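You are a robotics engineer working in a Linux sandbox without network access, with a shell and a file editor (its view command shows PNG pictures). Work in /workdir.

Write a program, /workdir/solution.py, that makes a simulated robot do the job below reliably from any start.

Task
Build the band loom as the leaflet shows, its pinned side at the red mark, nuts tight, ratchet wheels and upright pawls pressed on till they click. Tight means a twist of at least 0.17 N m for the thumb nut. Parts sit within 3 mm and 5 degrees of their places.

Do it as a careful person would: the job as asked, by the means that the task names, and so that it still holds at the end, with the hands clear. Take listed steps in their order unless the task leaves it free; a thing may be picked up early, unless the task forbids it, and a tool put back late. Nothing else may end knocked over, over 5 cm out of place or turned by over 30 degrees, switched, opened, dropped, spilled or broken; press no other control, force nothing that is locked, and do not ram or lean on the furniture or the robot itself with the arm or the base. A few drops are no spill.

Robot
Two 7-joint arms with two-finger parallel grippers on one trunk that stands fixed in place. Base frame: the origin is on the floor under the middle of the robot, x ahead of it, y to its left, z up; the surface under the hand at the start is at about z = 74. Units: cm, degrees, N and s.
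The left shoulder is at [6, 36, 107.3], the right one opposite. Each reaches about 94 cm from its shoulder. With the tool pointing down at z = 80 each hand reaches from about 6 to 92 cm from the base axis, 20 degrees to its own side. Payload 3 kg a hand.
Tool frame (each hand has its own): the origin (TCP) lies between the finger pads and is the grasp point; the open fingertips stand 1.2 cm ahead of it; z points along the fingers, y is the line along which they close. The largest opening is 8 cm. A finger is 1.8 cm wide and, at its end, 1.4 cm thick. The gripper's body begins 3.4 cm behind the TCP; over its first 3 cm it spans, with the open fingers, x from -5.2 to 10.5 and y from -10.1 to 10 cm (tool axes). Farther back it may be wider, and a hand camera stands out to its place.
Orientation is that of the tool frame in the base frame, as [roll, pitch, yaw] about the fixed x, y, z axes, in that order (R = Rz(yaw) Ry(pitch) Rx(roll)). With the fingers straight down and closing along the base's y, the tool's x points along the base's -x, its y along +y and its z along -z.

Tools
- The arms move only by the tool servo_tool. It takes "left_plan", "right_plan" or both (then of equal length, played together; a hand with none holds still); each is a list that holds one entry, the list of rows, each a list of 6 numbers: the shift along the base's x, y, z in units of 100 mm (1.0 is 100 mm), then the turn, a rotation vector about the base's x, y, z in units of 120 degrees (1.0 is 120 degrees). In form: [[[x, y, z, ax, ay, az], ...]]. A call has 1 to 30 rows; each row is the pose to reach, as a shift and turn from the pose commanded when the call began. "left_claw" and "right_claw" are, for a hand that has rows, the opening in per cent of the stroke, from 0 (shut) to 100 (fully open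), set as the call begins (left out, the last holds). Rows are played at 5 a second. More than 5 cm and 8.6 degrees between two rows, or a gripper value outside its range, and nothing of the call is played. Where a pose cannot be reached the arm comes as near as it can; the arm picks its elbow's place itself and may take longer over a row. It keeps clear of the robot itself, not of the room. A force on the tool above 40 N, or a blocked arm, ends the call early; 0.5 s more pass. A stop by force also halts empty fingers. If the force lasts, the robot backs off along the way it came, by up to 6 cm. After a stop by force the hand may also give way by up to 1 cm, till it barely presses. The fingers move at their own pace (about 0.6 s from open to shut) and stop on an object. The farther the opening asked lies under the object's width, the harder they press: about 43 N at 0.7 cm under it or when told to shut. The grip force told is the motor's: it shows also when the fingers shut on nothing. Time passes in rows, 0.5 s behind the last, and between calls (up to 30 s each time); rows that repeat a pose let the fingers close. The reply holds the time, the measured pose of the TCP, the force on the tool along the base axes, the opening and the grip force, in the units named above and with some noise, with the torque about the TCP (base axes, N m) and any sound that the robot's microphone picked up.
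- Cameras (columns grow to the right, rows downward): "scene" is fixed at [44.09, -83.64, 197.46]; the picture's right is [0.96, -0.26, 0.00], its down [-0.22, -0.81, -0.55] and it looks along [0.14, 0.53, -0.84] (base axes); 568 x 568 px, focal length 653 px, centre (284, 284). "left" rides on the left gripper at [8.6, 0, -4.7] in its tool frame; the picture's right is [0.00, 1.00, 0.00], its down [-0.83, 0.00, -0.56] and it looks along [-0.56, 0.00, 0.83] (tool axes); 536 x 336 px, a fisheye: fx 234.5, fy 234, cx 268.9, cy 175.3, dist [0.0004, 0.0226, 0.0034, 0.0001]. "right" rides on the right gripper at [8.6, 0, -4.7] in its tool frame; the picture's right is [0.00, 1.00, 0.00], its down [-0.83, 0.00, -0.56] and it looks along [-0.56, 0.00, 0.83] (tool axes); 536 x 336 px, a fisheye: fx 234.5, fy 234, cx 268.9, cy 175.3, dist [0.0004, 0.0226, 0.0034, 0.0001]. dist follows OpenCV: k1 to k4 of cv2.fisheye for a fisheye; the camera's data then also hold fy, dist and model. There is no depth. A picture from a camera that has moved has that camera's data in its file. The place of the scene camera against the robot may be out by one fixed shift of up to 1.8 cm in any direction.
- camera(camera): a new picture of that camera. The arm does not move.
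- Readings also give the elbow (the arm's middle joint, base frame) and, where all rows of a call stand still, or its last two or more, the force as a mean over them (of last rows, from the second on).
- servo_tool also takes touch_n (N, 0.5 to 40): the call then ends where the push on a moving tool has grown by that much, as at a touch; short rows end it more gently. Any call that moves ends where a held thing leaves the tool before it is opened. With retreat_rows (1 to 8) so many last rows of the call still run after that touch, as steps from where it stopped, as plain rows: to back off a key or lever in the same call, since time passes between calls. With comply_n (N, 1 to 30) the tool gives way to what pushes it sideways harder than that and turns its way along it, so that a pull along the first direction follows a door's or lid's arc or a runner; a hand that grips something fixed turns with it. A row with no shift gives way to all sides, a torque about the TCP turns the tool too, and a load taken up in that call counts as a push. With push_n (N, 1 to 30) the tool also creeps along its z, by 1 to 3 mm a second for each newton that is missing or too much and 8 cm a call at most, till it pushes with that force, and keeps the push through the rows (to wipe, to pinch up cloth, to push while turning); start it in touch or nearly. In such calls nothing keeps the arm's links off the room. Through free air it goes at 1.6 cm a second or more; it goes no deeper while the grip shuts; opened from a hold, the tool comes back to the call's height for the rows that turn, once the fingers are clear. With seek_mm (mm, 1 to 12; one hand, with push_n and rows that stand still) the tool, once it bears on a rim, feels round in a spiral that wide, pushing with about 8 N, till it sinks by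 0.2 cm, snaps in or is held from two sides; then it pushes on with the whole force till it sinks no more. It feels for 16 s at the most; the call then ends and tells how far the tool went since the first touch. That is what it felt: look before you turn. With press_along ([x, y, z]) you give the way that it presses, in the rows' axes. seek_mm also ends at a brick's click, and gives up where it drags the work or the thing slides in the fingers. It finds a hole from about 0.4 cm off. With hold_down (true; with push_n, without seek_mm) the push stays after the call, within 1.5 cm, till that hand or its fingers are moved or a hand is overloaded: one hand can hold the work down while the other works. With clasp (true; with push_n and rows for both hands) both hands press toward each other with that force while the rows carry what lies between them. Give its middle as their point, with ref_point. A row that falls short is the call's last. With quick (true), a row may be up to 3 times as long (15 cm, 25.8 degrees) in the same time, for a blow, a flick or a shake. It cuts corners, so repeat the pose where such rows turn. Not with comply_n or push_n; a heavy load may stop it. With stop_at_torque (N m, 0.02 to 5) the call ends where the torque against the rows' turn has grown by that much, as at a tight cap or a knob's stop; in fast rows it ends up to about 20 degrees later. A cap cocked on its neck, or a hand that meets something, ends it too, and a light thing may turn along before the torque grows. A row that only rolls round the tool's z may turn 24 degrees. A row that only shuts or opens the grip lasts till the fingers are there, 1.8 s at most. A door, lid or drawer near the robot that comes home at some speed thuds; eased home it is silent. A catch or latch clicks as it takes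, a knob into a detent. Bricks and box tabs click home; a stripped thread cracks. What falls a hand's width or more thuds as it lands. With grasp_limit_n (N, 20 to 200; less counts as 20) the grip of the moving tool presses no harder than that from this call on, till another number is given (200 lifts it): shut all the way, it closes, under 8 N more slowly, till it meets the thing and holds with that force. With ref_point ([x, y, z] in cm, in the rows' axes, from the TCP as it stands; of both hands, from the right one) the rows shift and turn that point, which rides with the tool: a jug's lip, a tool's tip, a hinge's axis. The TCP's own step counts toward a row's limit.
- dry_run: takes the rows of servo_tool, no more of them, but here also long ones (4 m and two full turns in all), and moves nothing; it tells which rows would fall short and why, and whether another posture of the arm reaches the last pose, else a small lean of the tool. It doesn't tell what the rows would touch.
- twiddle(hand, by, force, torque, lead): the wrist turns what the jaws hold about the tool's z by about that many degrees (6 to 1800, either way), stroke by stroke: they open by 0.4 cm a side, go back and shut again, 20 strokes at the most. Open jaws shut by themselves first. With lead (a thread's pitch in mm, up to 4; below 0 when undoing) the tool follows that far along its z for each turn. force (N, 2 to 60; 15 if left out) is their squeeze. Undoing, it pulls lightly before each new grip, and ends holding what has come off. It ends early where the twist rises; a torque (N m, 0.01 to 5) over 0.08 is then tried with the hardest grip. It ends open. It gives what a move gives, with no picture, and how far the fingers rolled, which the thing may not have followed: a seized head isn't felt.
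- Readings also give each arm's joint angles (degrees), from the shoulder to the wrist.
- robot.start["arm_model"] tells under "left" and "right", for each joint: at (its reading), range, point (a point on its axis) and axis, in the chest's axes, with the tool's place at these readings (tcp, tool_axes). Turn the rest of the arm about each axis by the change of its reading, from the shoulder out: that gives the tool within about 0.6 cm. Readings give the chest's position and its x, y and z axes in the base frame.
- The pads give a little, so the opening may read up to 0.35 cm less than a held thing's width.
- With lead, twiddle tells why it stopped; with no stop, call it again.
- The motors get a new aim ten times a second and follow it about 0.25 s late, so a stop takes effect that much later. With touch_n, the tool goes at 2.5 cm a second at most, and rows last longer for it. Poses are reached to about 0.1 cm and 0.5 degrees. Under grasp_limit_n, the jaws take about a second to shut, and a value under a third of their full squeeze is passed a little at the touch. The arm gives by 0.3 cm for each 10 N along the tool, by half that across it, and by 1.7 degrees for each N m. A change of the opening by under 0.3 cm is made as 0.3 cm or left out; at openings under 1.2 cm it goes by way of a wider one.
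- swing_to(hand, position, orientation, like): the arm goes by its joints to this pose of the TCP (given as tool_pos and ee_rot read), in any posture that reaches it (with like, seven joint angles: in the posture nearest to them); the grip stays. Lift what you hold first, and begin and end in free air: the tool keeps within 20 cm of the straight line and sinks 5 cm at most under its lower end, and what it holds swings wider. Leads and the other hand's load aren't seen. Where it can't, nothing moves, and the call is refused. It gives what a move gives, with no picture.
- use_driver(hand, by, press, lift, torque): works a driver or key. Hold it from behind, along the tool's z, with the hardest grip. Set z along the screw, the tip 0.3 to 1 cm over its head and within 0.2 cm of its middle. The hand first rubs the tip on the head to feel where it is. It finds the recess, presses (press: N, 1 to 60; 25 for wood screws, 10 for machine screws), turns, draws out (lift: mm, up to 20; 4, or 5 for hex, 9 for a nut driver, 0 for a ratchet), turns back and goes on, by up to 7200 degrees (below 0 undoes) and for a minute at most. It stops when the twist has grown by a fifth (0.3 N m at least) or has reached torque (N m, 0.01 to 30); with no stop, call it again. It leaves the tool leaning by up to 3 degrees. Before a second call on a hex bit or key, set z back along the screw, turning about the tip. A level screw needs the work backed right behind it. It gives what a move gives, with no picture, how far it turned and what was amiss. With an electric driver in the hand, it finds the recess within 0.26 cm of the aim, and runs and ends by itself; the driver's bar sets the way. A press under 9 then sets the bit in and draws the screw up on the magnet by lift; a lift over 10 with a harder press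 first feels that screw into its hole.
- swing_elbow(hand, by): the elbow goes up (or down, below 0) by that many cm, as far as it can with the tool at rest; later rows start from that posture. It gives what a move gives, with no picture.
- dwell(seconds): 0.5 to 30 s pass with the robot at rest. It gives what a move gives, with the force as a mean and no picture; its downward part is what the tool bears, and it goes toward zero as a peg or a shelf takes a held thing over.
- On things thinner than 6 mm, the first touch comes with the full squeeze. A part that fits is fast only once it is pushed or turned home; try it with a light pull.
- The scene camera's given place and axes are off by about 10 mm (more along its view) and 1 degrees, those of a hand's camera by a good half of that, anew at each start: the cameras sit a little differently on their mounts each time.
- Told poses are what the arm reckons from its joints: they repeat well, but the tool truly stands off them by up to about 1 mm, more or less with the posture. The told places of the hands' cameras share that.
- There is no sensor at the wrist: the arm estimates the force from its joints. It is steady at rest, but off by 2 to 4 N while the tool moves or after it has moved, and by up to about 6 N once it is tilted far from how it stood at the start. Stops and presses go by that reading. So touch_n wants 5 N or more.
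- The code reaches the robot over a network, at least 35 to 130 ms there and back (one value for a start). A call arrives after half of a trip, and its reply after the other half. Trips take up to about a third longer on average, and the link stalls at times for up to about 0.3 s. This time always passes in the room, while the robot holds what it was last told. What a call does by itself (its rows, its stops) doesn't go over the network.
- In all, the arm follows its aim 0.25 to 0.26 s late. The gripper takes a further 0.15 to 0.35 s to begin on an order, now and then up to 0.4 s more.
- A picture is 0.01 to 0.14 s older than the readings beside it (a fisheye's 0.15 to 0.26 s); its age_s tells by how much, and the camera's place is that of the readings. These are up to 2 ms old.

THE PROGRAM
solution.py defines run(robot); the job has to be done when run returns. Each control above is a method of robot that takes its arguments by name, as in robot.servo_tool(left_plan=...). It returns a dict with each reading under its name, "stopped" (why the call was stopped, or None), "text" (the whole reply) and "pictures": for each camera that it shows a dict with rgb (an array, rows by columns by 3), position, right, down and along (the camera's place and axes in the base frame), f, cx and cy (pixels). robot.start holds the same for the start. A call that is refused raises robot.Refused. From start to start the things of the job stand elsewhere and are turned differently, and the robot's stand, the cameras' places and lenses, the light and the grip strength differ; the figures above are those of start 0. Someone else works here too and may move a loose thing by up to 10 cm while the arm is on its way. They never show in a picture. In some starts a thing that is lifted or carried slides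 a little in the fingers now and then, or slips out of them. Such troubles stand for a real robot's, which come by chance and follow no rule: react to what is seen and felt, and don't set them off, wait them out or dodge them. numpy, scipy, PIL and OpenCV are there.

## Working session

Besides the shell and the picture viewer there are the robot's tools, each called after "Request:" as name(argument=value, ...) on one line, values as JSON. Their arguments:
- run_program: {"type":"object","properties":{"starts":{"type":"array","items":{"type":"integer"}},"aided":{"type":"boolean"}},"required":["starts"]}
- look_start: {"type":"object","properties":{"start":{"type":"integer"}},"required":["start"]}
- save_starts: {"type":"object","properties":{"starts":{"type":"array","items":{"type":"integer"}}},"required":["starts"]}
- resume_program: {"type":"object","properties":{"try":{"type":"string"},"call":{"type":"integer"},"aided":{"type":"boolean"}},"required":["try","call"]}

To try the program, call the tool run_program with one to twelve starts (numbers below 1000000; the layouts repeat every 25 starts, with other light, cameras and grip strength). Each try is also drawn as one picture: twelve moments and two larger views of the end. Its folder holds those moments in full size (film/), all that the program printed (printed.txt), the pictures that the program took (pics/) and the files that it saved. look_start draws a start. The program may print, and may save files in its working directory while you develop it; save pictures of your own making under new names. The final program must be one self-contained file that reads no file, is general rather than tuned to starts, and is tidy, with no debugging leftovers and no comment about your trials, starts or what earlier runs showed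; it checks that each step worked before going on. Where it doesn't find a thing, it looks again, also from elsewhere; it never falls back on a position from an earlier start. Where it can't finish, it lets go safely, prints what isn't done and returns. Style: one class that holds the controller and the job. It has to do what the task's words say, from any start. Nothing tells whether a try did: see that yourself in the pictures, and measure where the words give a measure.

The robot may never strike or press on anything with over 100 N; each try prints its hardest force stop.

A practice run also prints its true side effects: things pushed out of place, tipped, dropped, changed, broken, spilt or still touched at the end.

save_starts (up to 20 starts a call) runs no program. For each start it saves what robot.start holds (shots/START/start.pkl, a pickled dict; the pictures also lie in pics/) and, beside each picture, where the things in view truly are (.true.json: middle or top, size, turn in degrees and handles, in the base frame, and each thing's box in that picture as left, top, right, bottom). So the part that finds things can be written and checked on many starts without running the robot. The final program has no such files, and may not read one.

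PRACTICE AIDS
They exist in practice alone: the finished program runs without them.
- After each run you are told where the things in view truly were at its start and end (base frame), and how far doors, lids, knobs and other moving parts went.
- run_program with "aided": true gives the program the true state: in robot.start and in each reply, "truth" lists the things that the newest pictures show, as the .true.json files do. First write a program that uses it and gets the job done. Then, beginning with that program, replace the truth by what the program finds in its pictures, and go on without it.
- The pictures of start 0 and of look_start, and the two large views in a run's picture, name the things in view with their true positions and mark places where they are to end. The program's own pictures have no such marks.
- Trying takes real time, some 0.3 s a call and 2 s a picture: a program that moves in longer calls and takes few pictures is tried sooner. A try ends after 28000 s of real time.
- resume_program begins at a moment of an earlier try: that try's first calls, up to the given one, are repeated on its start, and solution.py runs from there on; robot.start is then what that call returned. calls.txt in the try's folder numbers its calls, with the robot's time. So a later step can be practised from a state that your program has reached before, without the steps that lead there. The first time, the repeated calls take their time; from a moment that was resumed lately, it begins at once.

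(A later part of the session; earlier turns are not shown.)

```bash
cd /workdir && sed -n '/^== 25/,$p' runs/032_start27/log.txt | grep -v "swing_to\|colour\|servo_tool {'seek" | cut -c1-170 | head -90
```

```text
== 25: call 741 t=1486 cpu=57
   step press on wheel
   pick wheel right at [88.0, -34.5, 76.4] z[0.29, -0.1, -0.95] w2.4 cost 2.0 -> [54.3, 2.3, 83.7]
   #745 best130 of 3 (wheel) share 0.68 n80 step [0.15, -0.06, -0.01, 0.01, -0.01, 0.13]
   #748 closed True w2.32
   #755 best131 of 1 (base) share 0.85 n966 step [-0.04, -0.09, -0.02, 0.03, 0.05, -0.19]
   #758 closed True w1.44
   #760 fit132 (wheel) share 0.70 n74 step [0.04, 0.03, -0.06, -0.02, 0.31, 0.12]
   #760 best133 of 25 (wheel) share 0.79 n84 step [0.08, -0.01, -0.07, -0.01, 1.21, -0.05]
   #760 best134 of 1 (wheel) share 0.79 n84 step [-0.0, 0.0, -0.0, -0.01, -0.04, 0.02]
   #760 held wheel [0.13, 0.03, -0.13, -0.03, 1.52, 0.07]
   #760 fit135 base share 0.86 n478 step [0.06, -0.01, 0.05, -0.01, -0.0, -0.15]
   #762 lined up in 2: miss [-0.043, 0.013, -0.012, -0.141, -0.263, 0.153]
   #764 TEXT the right tool went since the first touch: [0.5, 0.11, 0.03] | heard: snap | stopped in row 3 (right hand): it sank and bears again, or is held from two side
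   seated wheel off [-0.15, -0.03, -0.04, -1.17, -0.32, 0.04]
   #772 fit136 base share 0.83 n773 step [-0.11, -0.14, 0.02, -0.02, -0.01, -0.98]
   #772 fit137 wheel share 0.63 n104 step [0.04, -0.09, -0.02, 0.92, 0.29, -0.64]
   #772 sits wheel True
== 26: call 779 t=1567 cpu=59
   step press on wheel
   pick wheel right at [88.0, -49.8, 76.7] z[0.37, -0.23, -0.9] w2.4 cost 2.6 -> [72.0, -9.0, 74.0]
   #782 best138 of 3 (wheel) share 0.77 n87 step [-0.05, -0.04, -0.01, -0.01, -0.01, -0.72]
   #785 closed True w2.23
   #790 fit139 (wheel) share 0.60 n74 step [-0.03, 0.03, -0.06, 0.0, -0.2, 0.02]
   #790 best140 of 25 (wheel) share 0.62 n73 step [0.07, 0.0, 0.04, -0.02, -2.14, 0.05]
   #790 held wheel [-0.03, 0.03, -0.06, 0.0, -0.2, 0.02]
   #792 servo_tool {'touch_n': 6} stop=stopped in row 7 (right hand): the force on the tool changed by as muc r p[72.67, -9.65, 76.65] F[-1.6, -0.2, -0.9] w2.23
   pick wheel right at [72.0, -9.0, 76.2] z[-0.0, 0.0, -1.0] w2.4 cost 1.1 -> [54.0, -17.2, 83.8]
   #798 best141 of 3 (wheel) share 0.68 n76 step [-0.07, 0.01, -0.0, -0.0, 0.01, 0.18]
   #801 closed True w2.30
   #809 best142 of 1 (base) share 0.82 n720 step [-0.03, -0.0, -0.05, 0.22, 0.03, 0.14]
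   #812 closed True w1.44
   #814 fit143 (wheel) share 0.68 n70 step [-0.12, 0.01, 0.14, 0.01, 0.2, 0.0]
   #814 best144 of 25 (wheel) share 0.68 n70 step [0.07, -0.02, -0.09, 0.01, 4.0, 0.07]
   #814 held wheel [-0.12, 0.01, 0.14, 0.01, 0.2, 0.0]
   #814 fit145 base share 0.78 n393 step [0.05, 0.04, 0.01, -0.0, 0.01, -0.11]
   #816 lined up in 2: miss [0.042, 0.03, 0.027, 0.201, 0.156, -0.243]
   #817 servo_tool {'touch_n': 7} stop=stopped in row 5 (right hand): the force on the tool changed by as muc r p[50.62, -17.17, 83.84] F[-0.5, -1.1, -2.0] w2.30
   #818 TEXT the right tool went since the first touch: [2.36, -0.17, -0.19] | heard: snap | stopped in row 3 (right hand): it sank and bears again, or is held from two s
   seated wheel off [0.42, -0.23, -0.48, -0.13, 1.64, 0.11]
   #826 fit146 base share 0.81 n578 step [0.19, -0.26, 0.03, 0.0, -0.01, 2.44]
   #826 fit147 wheel share 0.58 n92 step [-0.03, -0.07, -0.03, 0.67, 0.13, 0.55]
   #826 sits wheel True
== 27: call 833 t=1682 cpu=62
   step press on pawl
   pick pawl left at [64.9, 31.2, 75.5] z[0.0, -0.0, -1.0] w1.8 cost 0.8 -> [55.0, -0.7, 80.6]
   #836 best148 of 1 (pawl) share 1.00 n88 step [0.03, -0.05, 0.03, -0.01, -0.01, -0.25]
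   #839 closed True w1.72
   #846 best149 of 1 (base) share 0.72 n646 step [0.03, 0.1, -0.02, -0.12, -0.04, -0.06]
   #849 closed True w1.44
   #851 fit150 (pawl) share 0.92 n99 step [0.07, -0.03, 0.0, 0.01, 0.13, -0.24]
   #851 best151 of 1 (pawl) share 0.93 n99 step [0.02, 0.02, -0.02, 0.01, 0.35, -0.41]
   #851 held pawl [0.07, -0.03, 0.0, 0.01, 0.13, -0.24]
   #851 fit152 base share 0.89 n471 step [-0.0, -0.03, -0.01, 0.0, 0.0, 0.01]
   #853 lined up in 2: miss [0.039, 0.004, -0.016, -0.216, -0.057, 0.144]
   #854 servo_tool {'touch_n': 7} stop=stopped in row 4 (left hand): the force on the tool changed by as much l p[52.4, -0.72, 79.93] F[-1.2, 2.5, 0.5] w1.71
   #855 TEXT the left tool went since the first touch: [1.02, 0.07, -0.05] | stopped in row 3 (left hand): it sank and bears again, or is held from two sides; the command
   #856 TEXT the left tool went since the first touch: [0.67, -0.01, -0.01] | stopped in row 3 (left hand): it sank and bears again, or is held from two sides; the comman
   #859 fit153 (pawl) share 0.83 n90 step [-0.05, 0.05, -0.23, -0.01, -0.01, -0.08]
   #859 best154 of 1 (pawl) share 0.96 n105 step [0.05, -0.0, -0.07, -0.02, -0.97, 0.11]
   #859 best155 of 1 (pawl) share 0.97 n105 step [-0.0, -0.0, 0.0, -0.02, -0.05, -0.0]
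   #859 held pawl [0.0, 0.05, -0.3, -0.03, -0.98, 0.03]
   #859 fit156 base share 0.88 n517 step [-0.29, -0.36, -0.01, 0.01, 0.03, -3.29]
   #863 lined up in 4: miss [0.035, 0.05, -0.054, -0.302, -0.047, -0.121]
   #864 servo_tool {'touch_n': 7} stop=stopped in row 5 (left hand): the force on the tool changed by as much l p[54.01, -0.59, 79.9] F[-0.1, 2.3, -0.2] w1.72
   #865 TEXT the left tool went since the first touch: [1.74, -0.02, -0.13] | heard: snap | stopped in row 3 (left hand): it sank and bears again, or is held from two sid
   seated pawl off [-0.16, 0.22, -0.05, -1.58, -0.09, -0.06]
   #873 fit157 base share 0.86 n627 step [-0.12, -0.13, 0.0, 0.0, 0.02, -1.7]
   #873 fit158 pawl share 0.95 n92 step [-0.14, -0.01, 0.0, 0.15, 0.22, 0.3]
   #873 sits pawl True
== 28: call 880 t=1776 cpu=63
   step press on pawl
   pick pawl left at [56.7, 26.6, 75.5] z[0.0, -0.0, -1.0] w1.8 cost 1.0 -> [55.9, -14.2, 80.6]
   #884 best159 of 1 (pawl) share 0.99 n88 step [-0.1, 0.03, -0.0, -0.0, 0.0, 0.02]
   #887 closed True w1.71
   #895 best160 of 1 (base) share 0.79 n962 step [0.05, -0.05, 0.04, 0.03, 0.03, -0.01]
   #898 closed True w1.51
   #900 fit161 (pawl) share 0.90 n67 step [-0.02, -0.02, 0.01, -0.01, -0.21, 0.02]
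   #900 best162 of 1 (pawl) share 0.89 n66 step [0.01, -0.0, -0.0, -0.01, 0.38, 0.1]
   #900 held pawl [-0.02, -0.02, 0.01, -0.01, -0.21, 0.02]
   #900 fit163 base share 0.92 n463 step [-0.04, -0.01, -0.04, 0.02, 0.0, 0.04]
   #901 lined up in 1: miss [0.066, -0.049, 0.013, -0.004, -0.082, 0.102]
   #903 TEXT the left tool went since the first touch: [0.96, -0.08, -0.04] | stopped in row 3 (left hand): it sank and bears again, or is held from two sides; the comman
   #904 TEXT the left tool went since the first touch: [0.46, -0.15, 0.0] | stopped in row 3 (left hand): it sank and bears again, or is held from two sides; the commande
   #907 fit164 (pawl) share 0.62 n48 step [-0.07, 0.04, -0.13, -0.01, 0.08, 0.02]
   #907 best165 of 75 (pawl) share 0.91 n72 step [0.08, -0.02, -0.12, -0.3, -0.71, 0.24]
   #907 best166 of 1 (pawl) share 0.90 n72 step [0.01, -0.0, -0.01, -0.02, 0.23, 0.06]
   #907 held pawl [0.0, 0.03, -0.26, -0.32, -0.64, 0.26]
   #907 fit167 base share 0.92 n477 step [-0.06, 0.12, 0.01, 0.04, -0.0, -1.01]
   #910 lined up in 3: miss [-0.046, -0.033, 0.005, 0.139, 0.189, 0.01]
```

```bash
cd /workdir && grep -B3 -A12 "Mishap: a nut does" runs/032_start26/log.txt | cut -c1-260 | head -12;  awk '/^== 23/,/Mishap: a nut/' runs/032_start26/log.txt | cut -c1-330 | head -24; echo; sed -n '/^== 05/,/^== 06/p' runs/032_start48/log.txt | grep -v colour | cut -c1-200 | head -60
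```

```text
   #788 twiddle {'hand': 'left', 'by': 45, 'force': 50, 'torque': 0.27} stop=- l p[63.92, 13.39, 87.46] F[-1.9, -1.4, -0.1] w3.72
   #788 TEXT fingers rolled: 45.0 | strokes: 2
   #793 servo_tool {'stop_at_torque': 0.3} stop=stopped in row 4 (left hand): the torque grew by the amount asked; the l p[63.93, 13.31, 87.27] F[-0.5, -1.1, 0.3] w2.39
Mishap: a nut does not come tight.
== rec793: call 793 t=1603 cpu=58
   #797 swing_to {'hand': 'left', 'position': [48.0, 47.0, 105.0], 'orientation': [180, 0, 180], 'like': [-6, -18, -6, 140, -3, 58, -10]} stop=- l p[48.0, 46.99, 105.02] F[-0.5, 0.0, 1.6] w3.59
   FIND AGAIN base
   #800 best123 of 1 (base) share 0.87 n1132 step [-0.01, 0.14, -0.14, -0.08, 0.11, 0.09]
   #800 colour base 0.65 n782
   found base moved [-0.0, 0.1, -0.1, -0.1, 0.1, 0.1]
== 23: call 800 t=1615 cpu=58
   step tighten nut
== 23: call 704 t=1379 cpu=57
   step tighten nut
   #708 best122 of 1 (base) share 0.73 n512 step [0.03, -0.02, 0.1, 0.03, 0.01, -0.52]
   #708 colour nut 0.94 n76
   #711 closed True w2.41
   #714 twiddle {'hand': 'left', 'by': 45, 'force': 50, 'torque': 0.27} stop=- l p[64.03, 13.36, 87.35] F[-0.7, 0.8, 0.1] w3.70
   #714 TEXT fingers rolled: 45.0 | strokes: 1
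   #725 servo_tool {'stop_at_torque': 0.3} stop=stopped in row 4 (left hand): the torque grew by the amount asked; the l p[63.97, 13.44, 87.29] F[-2.6, 0.1, -0.4] w2.38
   #728 twiddle {'hand': 'left', 'by': 45, 'force': 50, 'torque': 0.27} stop=- l p[63.98, 13.39, 87.34] F[0.4, -1.1, -0.8] w3.72
   #728 TEXT fingers rolled: 45.0 | strokes: 1
   #733 servo_tool {'stop_at_torque': 0.3} stop=stopped in row 3 (left hand): the torque grew by the amount asked; the l p[64.04, 13.36, 87.38] F[-0.9, -0.4, -0.4] w2.39
   #736 twiddle {'hand': 'left', 'by': 45, 'force': 50, 'torque': 0.27} stop=- l p[63.96, 13.39, 87.35] F[-1.0, -0.9, 0.9] w3.72
   #736 TEXT fingers rolled: 45.0 | strokes: 1
   #747 servo_tool {'stop_at_torque': 0.3} stop=stopped in row 4 (left hand): the torque grew by the amount asked; the l p[64.01, 13.45, 87.34] F[-0.4, 0.6, 0.8] w2.38
   #750 twiddle {'hand': 'left', 'by': 45, 'force': 50, 'torque': 0.27} stop=- l p[63.93, 13.43, 87.38] F[-0.9, -0.2, 1.7] w3.72
   #750 TEXT fingers rolled: 45.0 | strokes: 1
   #755 servo_tool {'stop_at_torque': 0.3} stop=stopped in row 5 (left hand): the torque grew by the amount asked; the l p[64.1, 13.44, 87.34] F[-1.6, 0.5, -0.2] w2.38
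   #758 twiddle {'hand': 'left', 'by': 45, 'force': 50, 'torque': 0.27} stop=- l p[64.05, 13.38, 87.36] F[0.6, -1.5, -0.4] w3.69
   #758 TEXT fingers rolled: 45.0 | strokes: 2
   #763 servo_tool {'stop_at_torque': 0.3} stop=stopped in row 3 (left hand): the torque grew by the amount asked; the l p[64.04, 13.38, 87.3] F[-0.7, -0.2, 0.1] w2.43
   #766 twiddle {'hand': 'left', 'by': 45, 'force': 50, 'torque': 0.27} stop=- l p[64.09, 13.4, 87.34] F[-1.0, -0.4, -0.7] w3.72
   #766 TEXT fingers rolled: 45.0 | strokes: 2
   #777 servo_tool {'stop_at_torque': 0.3} stop=stopped in row 5 (left hand): the torque grew by the amount asked; the l p[63.97, 13.46, 87.37] F[-2.0, 0.4, 2.1] w2.38
   #780 twiddle {'hand': 'left', 'by': 45, 'force': 50, 'torque': 0.27} stop=- l p[63.99, 13.35, 87.38] F[-1.4, -0.4, -1.0] w3.70

== 05: call 200 t=385 cpu=30
   step set in roller
   pick roller right at [70.7, -29.5, 77.8] z[0.74, 0.06, -0.67] w1.4 cost 5.7 -> [60.2, -0.7, 99.2]
Mishap: the right hand fell short.
== rec203: call 203 t=423 cpu=57
   FIND AGAIN base
   #211 best46 of 1 (base) share 0.89 n902 step [0.09, -0.11, 0.01, -0.04, -0.11, -0.0]
   found base moved [0.1, -0.1, 0.0, -0.0, -0.1, -0.0]
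== 05: call 211 t=440 cpu=57
   step set in roller
   pick roller right at [70.7, -29.5, 77.8] z[0.74, 0.06, -0.67] w1.4 cost 5.7 -> [60.2, -0.7, 99.2]
Mishap: the right hand fell short.
== rec212: call 212 t=469 cpu=81
   #216 swing_to {'hand': 'right', 'position': [48.0, -47.0, 105.0], 'orientation': [180, 0, 180], 'like': [-6, -18, -6, 140, -3, 58, -10]} stop=- r p[47.99, -46.96, 105.0] F[2.1, -0.6, 1.1] w3.70
   FIND AGAIN base
   #219 best47 of 1 (base) share 0.91 n919 step [0.0, -0.02, -0.02, -0.02, -0.06, -0.0]
   found base moved [0.0, -0.0, -0.0, -0.0, -0.1, -0.0]
== 05: call 219 t=483 cpu=81
   step set in roller
   pick roller right at [70.7, -29.5, 77.8] z[0.74, 0.06, -0.67] w1.4 cost 5.7 -> [60.2, -0.7, 99.2]
   #222 best48 of 1 (cradle) share 0.73 n621 step [-0.11, 0.02, -0.01, -0.02, 0.01, 0.01]
   #225 closed True w1.28
   TAKE OVER roller [60.22, -0.68, 99.22] rpy [-11.5, -18.0, 19.9]
   #230 fit49 (roller) share 0.74 n65 step [-0.03, -0.01, -0.06, -0.01, 0.15, 0.03]
   #230 best50 of 25 (roller) share 0.86 n74 step [-0.3, -0.0, -0.04, -0.07, 4.06, 0.09]
   #230 best51 of 1 (roller) share 0.84 n73 step [-0.06, -0.0, 0.03, -0.03, 0.85, 0.11]
   #230 held roller [-0.33, -0.02, -0.1, -0.08, 4.21, 0.12] SLID
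   #234 fit52 (roller) share 0.87 n75 step [0.31, -0.07, 0.19, -0.18, -3.0, 0.37]
   #237 closed True w1.24
   #243 fit53 (roller) share 0.74 n88 step [0.29, 0.04, 0.06, -0.01, 0.21, 0.12]
   #243 best54 of 25 (roller) share 0.77 n93 step [-0.1, -0.04, -0.12, -0.01, 4.68, -0.12]
   #243 held roller [0.29, 0.04, 0.06, -0.01, 0.21, 0.12]
   pick roller left at [81.0, 12.0, 75.4] z[-0.0, -0.0, -1.0] w1.4 cost 2.1 -> [64.8, 8.6, 84.0]
   #251 best55 of 1 (roller) share 0.63 n77 step [0.15, -0.3, 0.0, -0.01, -0.0, -0.16]
   #254 closed True w1.26
   #258 fit56 (roller) share 0.67 n58 step [-0.04, 0.05, -0.13, -0.01, 0.6, -0.06]
   #258 best57 of 25 (roller) share 0.72 n59 step [0.25, -0.0, 0.05, -0.0, 3.76, -0.21]
   #258 held roller [-0.04, 0.05, -0.13, -0.01, 0.6, -0.06]
   #258 fit58 base share 0.85 n792 step [-0.19, -0.07, -0.01, 0.02, 0.0, -0.04]
   #260 lined up in 2: miss [-0.013, -0.016, -0.006, 0.116, -0.116, -0.099]
   seated roller off [0.01, 0.01, -0.02, -0.12, 0.18, 0.1]
   #265 fit59 base share 0.85 n855 step [0.01, -0.01, -0.0, -0.01, 0.0, -0.03]
   #265 fit60 roller share 0.80 n81 step [-0.17, -0.1, 0.22, -0.68, -0.5, 0.04]
   #265 sits roller True
== 06: call 265 t=608 cpu=118
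```

```bash
cd /workdir && wc -l src/*.py && cat src/a_geometry.py src/b_shapes.py
```

```text
    87 src/a_geometry.py
   254 src/b_shapes.py
    52 src/c_camera.py
   164 src/d_fit.py
   243 src/e_find.py
    70 src/f_arms.py
   387 src/g_plan.py
   686 src/h_builder.py
  1943 total
"""Builds the band loom of the leaflet with a two-armed robot.

Lengths are cm, forces N, angles degrees. A pose is a 4 x 4 matrix. The loom's frame lies on the
table under the middle of the base: u runs along it, v across it away from the red mark, w up.
"""
from functools import lru_cache
from itertools import islice, product
from types import SimpleNamespace as Record

import cv2
import numpy as np
from scipy.spatial import cKDTree
from scipy.spatial.transform import Rotation

HANDS = ("left", "right")
OTHER = {"left": "right", "right": "left"}
TABLE = 74.0
UP = np.array([0.0, 0.0, 1.0])


# ---------------------------------------------------------------- poses

def shift(x=0.0, y=0.0, z=0.0):
    pose = np.eye(4)
    pose[:3, 3] = x, y, z
    return pose


def turn(x=0.0, y=0.0, z=0.0):
    """The pose of a rotation vector."""
    pose = np.eye(4)
    pose[:3, :3] = cv2.Rodrigues(np.radians([float(x), float(y), float(z)]))[0]
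    return pose


def nudge(step):
    """The pose of a shift and a rotation vector, given as six numbers."""
    return shift(*step[:3]) @ turn(*step[3:6])


def inverse(pose):
    back = np.eye(4)
    back[:3, :3] = pose[:3, :3].T
    back[:3, 3] = -pose[:3, :3].T @ pose[:3, 3]
    return back


def carry(pose, points):
    return np.asarray(points, float) @ pose[:3, :3].T + pose[:3, 3]


def gap(start, end):
    """The shift and the rotation vector, in the outer axes, that lead from one pose to another."""
    spin = Rotation.from_matrix(end[:3, :3] @ start[:3, :3].T).as_rotvec(degrees=True)
    return np.concatenate([end[:3, 3] - start[:3, 3], spin])


def moved(pose, step):
    """The pose after a shift and a turn about its own origin, both in the outer axes."""
    out = pose.copy()
    out[:3, 3] += step[:3]
    if len(step) > 3:
        out[:3, :3] = turn(*step[3:])[:3, :3] @ pose[:3, :3]
    return out


def heading(pose):
    return np.degrees(np.arctan2(pose[1, 0], pose[0, 0]))


def wrap(angle, period=360.0):
    return (angle + period / 2) % period - period / 2


def unit(vectors):
    vectors = np.asarray(vectors, float)
    return vectors / np.maximum(np.linalg.norm(vectors, axis=-1, keepdims=True), 1e-9)


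def lying(x, y, yaw, z=TABLE):
    return shift(x, y, z) @ turn(z=yaw)


def pointing_down(point, yaw=0.0, lean=0.0):
    """A tool pose. At yaw 0 its camera is on the robot's side; a lean tips the fingers away from the camera."""
    return shift(*point) @ turn(z=yaw) @ turn(y=180 - lean)


# ---------------------------------------------------------------- shapes

def block(u, v, w, stuff, axis=-1):
    """A box or, with an axis, the cylinder that fills it. A single number is a half width."""
    spans = [(-s, s) if np.isscalar(s) else sorted(s) for s in (u, v, w)]
    return np.array([s[0] for s in spans]), np.array([s[1] for s in spans]), axis, stuff


def around(middle, half):
    return middle - half, middle + half


def between(end, cuts):
    """The stretches of -end .. end that lie between the cuts."""
    marks = [-end] + [m for cut in sorted(cuts) for m in cut] + [end]
    return list(zip(marks[::2], marks[1::2]))


def depth_in(shape, points):
    """How far points lie outside each solid of a shape (below 0: inside); points by solids."""
    off = np.ascontiguousarray(points.T)[:, None, :] - shape.middle.T[:, :, None]
    out = np.abs(off) - shape.half.T[:, :, None]
    for k in np.flatnonzero(shape.axis >= 0):
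        a, b = (shape.axis[k] + 1) % 3, (shape.axis[k] + 2) % 3
        out[a, k] = np.hypot(off[a, k], off[b, k]) - shape.half[k, a]
        out[b, k] = -9.0
    return (np.sqrt((np.maximum(out, 0) ** 2).sum(0)) + np.minimum(out.max(0), 0)).T


def ray_hits(shape, start, way, grow=0.0):
    """Where rays enter each solid of a shape, in lengths of their way (inf: a miss); rays by solids."""
    way = np.where(np.abs(way) < 1e-9, 1e-9, way)
    half = shape.half + grow
    near = np.empty((len(way), len(half)))
    far = np.empty_like(near)
    for a in range(3):
        centre = (shape.middle[:, a] - start[..., a, None]) / way[:, a, None]
        width = half[:, a] / np.abs(way[:, a, None])
        near = centre - width if a == 0 else np.maximum(near, centre - width)
        far = centre + width if a == 0 else np.minimum(far, centre + width)
    for k in np.flatnonzero(shape.axis >= 0):
        ab = [(shape.axis[k] + 1) % 3, (shape.axis[k] + 2) % 3]
        flat, off = way[:, ab], shape.middle[k, ab] - start[..., ab]
        square = (flat ** 2).sum(1)
        centre = (flat * off).sum(1) / square
        room = half[k, ab[0]] ** 2 - (off ** 2).sum(-1) + centre ** 2 * square
        width = np.sqrt(np.maximum(room, 0) / square)
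        near[:, k] = np.where(room > 0, np.maximum(near[:, k], centre - width), np.inf)
        far[:, k] = np.minimum(far[:, k], centre + width)
    return np.where((near < far) & (far > 0), near, np.inf)


def steps(low, high, pitch):
    count = max(1, int(round((high - low) / pitch)))
    return low + (np.arange(count) + 0.5) * (high - low) / count


def rim(middle, radius, axis, side, pitch, sign=1, arc=(0, 360)):
    """Edge samples round a circle: point, tangent and the outward normals of the two faces that meet there."""
    a, b, c = np.eye(3)[[(axis + 1) % 3, (axis + 2) % 3, axis]]
    angle = steps(*np.radians(arc), min(pitch / radius, 0.5))[:, None]
    out = np.cos(angle) * a + np.sin(angle) * b
    return np.stack([middle + radius * out, np.cross(c, out), sign * out, np.tile(side * c, (len(out), 1))], 1)


def line(start, end, first, second, pitch):
    """Edge samples along a straight edge, in the form that rim gives."""
    start, end = np.array(start, float), np.array(end, float)
    share = steps(0, 1, pitch / np.linalg.norm(end - start))[:, None]
    rest = [np.tile(unit(v), (len(share), 1)) for v in (end - start, first, second)]
    return np.stack([start + share * (end - start)] + rest, 1)


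def skin(shape):
    """Points spread over the faces of a shape's solids, for collision checks."""
    found = []
    for middle, half, axis in zip(shape.middle, shape.half, shape.axis):
        marks = [np.linspace(-1, 1, int(2 * h / 0.9) + 2 + 2 * (axis not in (-1, a))) for a, h in enumerate(half)]
        points = np.stack(np.meshgrid(*marks), -1).reshape(-1, 3)
        points = points[np.abs(points).max(1) == 1]
        if axis >= 0:
            flat = points * (np.arange(3) != axis)
            points += flat * (np.abs(flat).max(1) / np.maximum(np.linalg.norm(flat, axis=1), 1e-9) - 1)[:, None]
        found.append(middle + points * half)
    return np.concatenate(found)


def make_shape(solids, extra=(), pitch=0.2, plain=()):
    """Joins solids to a shape and samples its edges. Solids listed in plain only fill space."""
    low, high, axis, stuff = (np.array(column) for column in zip(*solids))
    shape = Record(middle=(low + high) / 2, half=(high - low) / 2, axis=axis, stuff=stuff, pitch=pitch,
                   low=low.min(0), high=high.max(0))
    shape.round = [k for k in np.flatnonzero(axis >= 0) if k not in plain]
    edges = list(extra)
    for k in set(range(len(solids))) - set(plain):
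        if axis[k] >= 0:
            found = [rim(shape.middle[k] + side * shape.half[k] * np.eye(3)[axis[k]],
                         shape.half[k, (axis[k] + 1) % 3], axis[k], side, pitch) for side in (-1, 1)]
        else:
            found = []
            for a in range(3):
                along, b, c = np.eye(3)[[a, (a + 1) % 3, (a + 2) % 3]]
                for first, second in ((b, c), (b, -c), (-b, c), (-b, -c)):
                    corner = shape.middle[k] + shape.half[k] * (first + second)
                    found.append(line(corner - shape.half[k] * along, corner + shape.half[k] * along,
                                      first, second, pitch))
        found = np.concatenate(found)
        covered = sum(depth_in(shape, found[:, 0] + 0.004 * (i * found[:, 2] + j * found[:, 3])).min(1) < 0
                      for i, j in ((1, 1), (1, -1), (-1, 1)))
        edges.append(found[covered == 0])
    shape.edges = np.concatenate(edges) if edges else np.zeros((0, 4, 3))
    shape.skin = skin(shape)
    volumes = shape.half.prod(1)
    shape.centre = volumes @ shape.middle / volumes.sum()
    return shape


SLAB, ROW, STUD_U, STUD_TOP = 2.0, 4.75, 15.0, 13.0
PANEL_TOP = SLAB + 8.5
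RAIL_TOP = PANEL_TOP + 1.2
BOARD_U, BEAM_U, ROLLER_U, PIN_U = 12.2, 9.8, 4.8, 6.8
BEAM_W, ROLLER_W, PIN_W = PANEL_TOP - 0.77, PANEL_TOP - 0.55, PANEL_TOP - 3.9
STUDS = [(u, v) for v in (ROW, -ROW) for u in (-STUD_U, STUD_U)]


def base_shape():
    rows, holes = [around(v, 0.8) for v in (-ROW, ROW)], [around(u, 2.05) for u in (-8, 8)]
    solids = [block(16.5, v, (0.2, SLAB), "brown") for v in between(7, rows)]
    solids += [block(u, v, (0.2, SLAB), "brown") for u in between(16.5, holes) for v in rows]
    solids += [block(5, (-7.03, -6.02), (0.2, SLAB + 0.03), "red")]
    for u, v in STUDS:
        solids += [block(around(u, 0.28), around(v, 0.28), (SLAB, STUD_TOP - 1.3), "dull", 2),
                   block(around(u, 0.26), around(v, 0.26), (STUD_TOP - 1.3, STUD_TOP), "steel", 2)]
    return make_shape(solids, pitch=0.3)


def panel_shape(pinned):
    grooves = [around(-BOARD_U, 0.45), around(0, 0.35), around(BOARD_U, 0.45)]
    notches = {around(s * u, half): depth for s in (-1, 1) for u, half, depth in ((BEAM_U, 0.65, 1.3), (ROLLER_U, 0.5, 0.95))}
    solids = [block(u, 0.75, (0, 8.5), "pale") for u in between(13.5, grooves + list(notches))]
    solids += [block(u, (-0.75, 0.25), (0, 8.5), "pale") for u in grooves]
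    solids += [block(u, 0.75, (0, 8.5 - depth), "pale") for u, depth in notches.items()]
    solids += [block(around(u, 2), 0.75, (-1.4, 0), "pale") for u in (-8, 8)]
    if pinned:
        solids += [block(around(u, 0.2), (-1.75, -0.75), around(PIN_W - SLAB, 0.2), "brass", 1) for u in (-PIN_U, PIN_U)]
    return make_shape(solids)


def heddle_shape():
    solids = [block(0.3, 4.45, (0, 8.3), "teal"), block(0.3, 3.85, (8.3, 14.1), "teal"),
              block(0.3, 2.2, (14.1, 14.9), "teal"), block(0.3, 0.8, (14.9, 15.5), "teal")]
    extra = []
    for u in (-0.3, 0.3):
        for side in (-1, 1):
            extra += [line((u, side * 3.85, 8.5), (u, side * 3.85, 13.8), (u, 0, 0), (0, side, 0), 0.2),
                      line((u, side * 3.5, 14.35), (u, side * 1.0, 15.4), (u, 0, 0), (0, side * 0.42, 1), 0.2)]
    return make_shape(solids, extra, plain=(1, 2, 3))


def beam_shape(radius, bands):
    solids = [block(radius, v, radius, stuff, 1) for v, stuff in bands]
    solids += [block(radius - 0.1, 3.9, radius - 0.1, "pale", 1), block(0.5, 5.5, 0.5, "pale", 1),
               block(0.3, (-7.0, -5.5), 0.3, "steel", 1)]
    return make_shape(solids)


def rail_shape():
    holes = [rim(np.array([u, 0, w]), 0.38, 2, side, 0.15, -1) for u in (-STUD_U, STUD_U) for w, side in ((0, -1), (1.2, 1))]
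    return make_shape([block(16.2, 0.75, (0, 1.2), "brown")], holes)


def nut_shape():
    holes = [rim(np.array([0, 0, w]), 0.33, 2, side, 0.12, -1) for w, side in ((0, -1), (1.2, 1))]
    return make_shape([block(1.2, 1.2, (0.3, 1.2), "brass", 2), block(0.7, 0.7, (0, 0.3), "brass", 2)], holes, 0.12)


def wheel_shape():
    corners = [radius * turn(z=middle + angle)[:3, 0] for middle in np.arange(0, 360, 22.5)
               for radius, angle in ((2.15, -9.0), (2.4, -2.0), (2.4, 2.0), (2.15, 9.0))]
    teeth = [line(a + w * UP, b + w * UP, np.cross(b - a, UP), side * UP, 0.15)
             for a, b in zip(corners, corners[1:] + corners[:1]) for w, side in ((0, -1), (0.8, 1))]
    return make_shape([block(2.15, 2.15, (0, 0.8), "black", 2), block(1.18, 1.18, (0.8, 2.3), "black", 2)], teeth, 0.15, plain=(0,))


def pawl_shape():
    wide, narrow, length = 0.9, 0.45, 3.2
    slope = np.degrees(np.arcsin((wide - narrow) / length))
    solids = [block(around(length * s, wide + (narrow - wide) * s), wide + (narrow - wide) * s, (0, 1.2), "red", 2)
              for s in np.linspace(0, 1, 8)]
    extra = []
    for w, side in ((0, -1), (1.2, 1)):
        extra += [rim(np.array([0, 0, w]), wide, 2, side, 0.12, arc=(90 - slope, 270 + slope)),
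                  rim(np.array([length, 0, w]), narrow, 2, side, 0.12, arc=(slope - 90, 90 - slope)),
                  rim(np.array([0, 0, w]), 0.25, 2, side, 0.12, -1)]
        for s in (-1, 1):
            out = np.array([np.sin(np.radians(slope)), s * np.cos(np.radians(slope)), 0])
            extra.append(line((0, 0, w) + wide * out, (length, 0, w) + narrow * out, out, (0, 0, side), 0.12))
    shape = make_shape(solids, extra, 0.12, plain=range(8))
    shape.round = [0, 7]
    return shape


def cradle_shape():
    notches = [around(u, half) for u, half in ((-8.3, 0.73), (-2.3, 0.73), (3.7, 0.56), (8.7, 0.56))]
    solids = [block(10.7, 5.5, (0.2, 0.4), "grey")]
    for v in (around(-ROW, 0.75), around(ROW, 0.75)):
        solids += [block(10.7, v, (0.4, 2.4), "grey")] + [block(u, v, (2.4, 3.4), "grey") for u in between(10.7, notches)]
    return make_shape(solids, pitch=0.3)


def make_shapes():
    stripes = zip(np.linspace(-3, 3, 8), np.linspace(-3, 3, 8)[1:], "red pale red blue red pale red".split())
    return {"base": base_shape(), "pinned": panel_shape(True), "plain": panel_shape(False),
            "board": make_shape([block(0.4, 4.45, (0, 5), "orange")]), "heddle": heddle_shape(),
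            "roller": make_shape([block(0.7, 3.9, 0.7, "orange", 1), block(0.4, 5.5, 0.4, "orange", 1)]),
            "warp": beam_shape(1.9, [((a, b), stuff) for a, b, stuff in stripes]),
            "cloth": beam_shape(1.5, [(3.0, "blue")]), "rail": rail_shape(), "nut": nut_shape(),
            "wheel": wheel_shape(), "pawl": pawl_shape(), "cradle": cradle_shape(),
            "panel rack": make_shape([block(11, 5.5, (0.2, 1.6), "grey")], pitch=0.3),
            "board rack": make_shape([block(6.25, 5.25, (0.2, 2.2), "grey")], pitch=0.3)}


SHAPES = make_shapes()
NO_SHAPE = make_shape([block(0.01, 0.01, 0.01, "none")], plain=(0,))


@lru_cache
def hand_shape(width):
    """The gripper in its tool frame, with the fingers this far apart; the first six solids are the fingers."""
    solids = []
    for side in (-1, 1):
        inner = side * width / 2
        solids += [block(0.9, (inner, inner + side * 1.45), (-0.7, 1.2), "hand"),
                   block(1.0, (inner + side * 0.6, inner + side * 2.2), (-2.0, -0.7), "hand"),
                   block(1.1, (inner + side * 0.6, inner + side * 2.7), (-3.4, -2.0), "hand")]
    solids += [block(2.0, 10.1, (-4.6, -3.4), "hand"), block(2.5, 10.3, (-6.5, -4.6), "hand"),
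               block(3.2, 10.3, (-11.5, -6.5), "hand"), block((-5.3, -2.0), 1.7, (-8.4, -4.3), "hand"),
               block((7.2, 11.2), 1.7, (-8.4, -4.4), "hand"), block((2.5, 7.2), 0.8, (-10.0, -6.5), "hand"),
               block(4.6, (-4.6, 9.6), (-17.0, -11.5), "hand"), block(5.5, 5.5, (-27.0, -17.0), "hand", 2)]
    return make_shape(solids, plain=range(len(solids)))


@lru_cache
def finger_shade(width):
    """What the hand's own camera sees of the hand, with the clear edges of the fingertips."""
    solids, edges = [block(2.2, 10.1, (-6.0, -3.2), "hand")], []
    for side in (-1, 1):
        pad, back, outer = (side * (width / 2 + thick) for thick in (0.0, 0.91, 1.4))
        solids += [block(0.88, (pad, outer), (-0.8, 0.88), "hand"),
                   block(1.1, (pad + side * 0.4, pad + side * 2.7), (-3.4, -0.7), "hand")]
        edges += [line((0.88, y, -0.45), (0.88, y, 0.75), (1, 0, 0), (0, side, 0), 0.12) for y in (back, outer)]
        edges += [line((0.88, pad + side * 0.15, 0.88), (0.88, outer - side * 0.1, 0.88), (1, 0, 0), (0, 0, 1), 0.12)]
    return make_shape(solids, edges, 0.12, plain=range(len(solids)))
```

```bash
cd /workdir && cat src/f_arms.py
```

```text
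# ---------------------------------------------------------------- arms

SHOULDER = {"left": np.array([6.0, 36.0, 107.3]), "right": np.array([6.0, -36.0, 107.3])}
SPIN_RANGE = {"left": (-209.0, 119.0), "right": (-119.0, 209.0)}
UPPER_ARM, FOREARM, STRETCH = 32.66, 39.27, 71.6


def arm_of(hand, tool):
    """The arm that holds a tool pose with its elbow up: the way from the shoulder to the wrist and its length,
    the forearm's axis, and how far the last joint is turned from where the camera faces the forearm."""
    along = tool[:3, 2]
    flange = forearm = tool[:3, 3] - 20.7 * along - SHOULDER[hand]
    for _ in range(2):
        out = unit(forearm - (forearm @ along) * along)
        centre = flange - 8.8 * out
        length = np.sqrt(centre @ centre)
        way = centre / length
        dip = np.arccos(min(1.0, (FOREARM ** 2 + length ** 2 - UPPER_ARM ** 2) / (2 * FOREARM * length))) + np.radians(12)
        dip = min(dip, 0.65 * np.arccos(way @ along))
        forearm = way * np.cos(dip) - unit(UP - way[2] * way) * np.sin(dip)
    middle = sum(SPIN_RANGE[hand]) / 2
    return Record(way=way, length=length, forearm=forearm,
                  spin=middle + wrap(np.degrees(np.arctan2(-out @ tool[:3, 1], -out @ tool[:3, 0])) - middle))


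def bearing(hand, point):
    """The heading from the shoulder to a point."""
    return np.degrees(np.arctan2(point[1] - SHOULDER[hand][1], point[0] - SHOULDER[hand][0]))


def nearer_hand(point):
    return "left" if point[1] > 0 else "right"


def points_ahead(tool):
    return tool[0, 2] > 0.88


def reaches(hand, tool, spare=0.0, spare_spin=8.0):
    arm, (low, high) = arm_of(hand, tool), SPIN_RANGE[hand]
    return arm.length < STRETCH - spare and low + spare_spin < arm.spin < high - spare_spin


def within_reach(hand, tool):
    """The pose drawn in toward the shoulder as far as the arm's length demands."""
    for _ in range(3):
        arm = arm_of(hand, tool)
        if arm.length > STRETCH - 0.3:
            tool = moved(tool, -unit(arm.way * (1, 1, 0)) * (arm.length - STRETCH + 0.3))
    return tool


def stretch_of(hand, start, end, pace=4.5, twist=7.5):
    """Poses from start to end in even steps. A long turn goes the way round that the last joint allows."""
    def rolled(roll, count):
        step = gap(start, end @ turn(z=-roll))
        return [moved(start, step * share) @ turn(z=roll * share) for share in np.arange(1, count + 1) / count]

    def strain(roll):
        spins = [arm_of(hand, tool).spin for tool in [start] + rolled(roll, 12)]
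        return np.abs(np.diff(spins)).max()

    roll = 0.0
    if not points_ahead(start) and not points_ahead(end) and np.linalg.norm(gap(start, end)[3:]) > 20:
        quaternion = Rotation.from_matrix(start[:3, :3].T @ end[:3, :3]).as_quat()
        short = wrap(2 * np.degrees(np.arctan2(quaternion[2], quaternion[3])))
        roll = min((short, short - np.copysign(360, short)), key=lambda roll: max(strain(roll), 100))
    step = gap(start, end @ turn(z=-roll))
    return rolled(roll, int(max(1, np.ceil(np.linalg.norm(step[:3]) / pace), np.ceil(np.hypot(np.linalg.norm(step[3:]), roll) / twist))))
```

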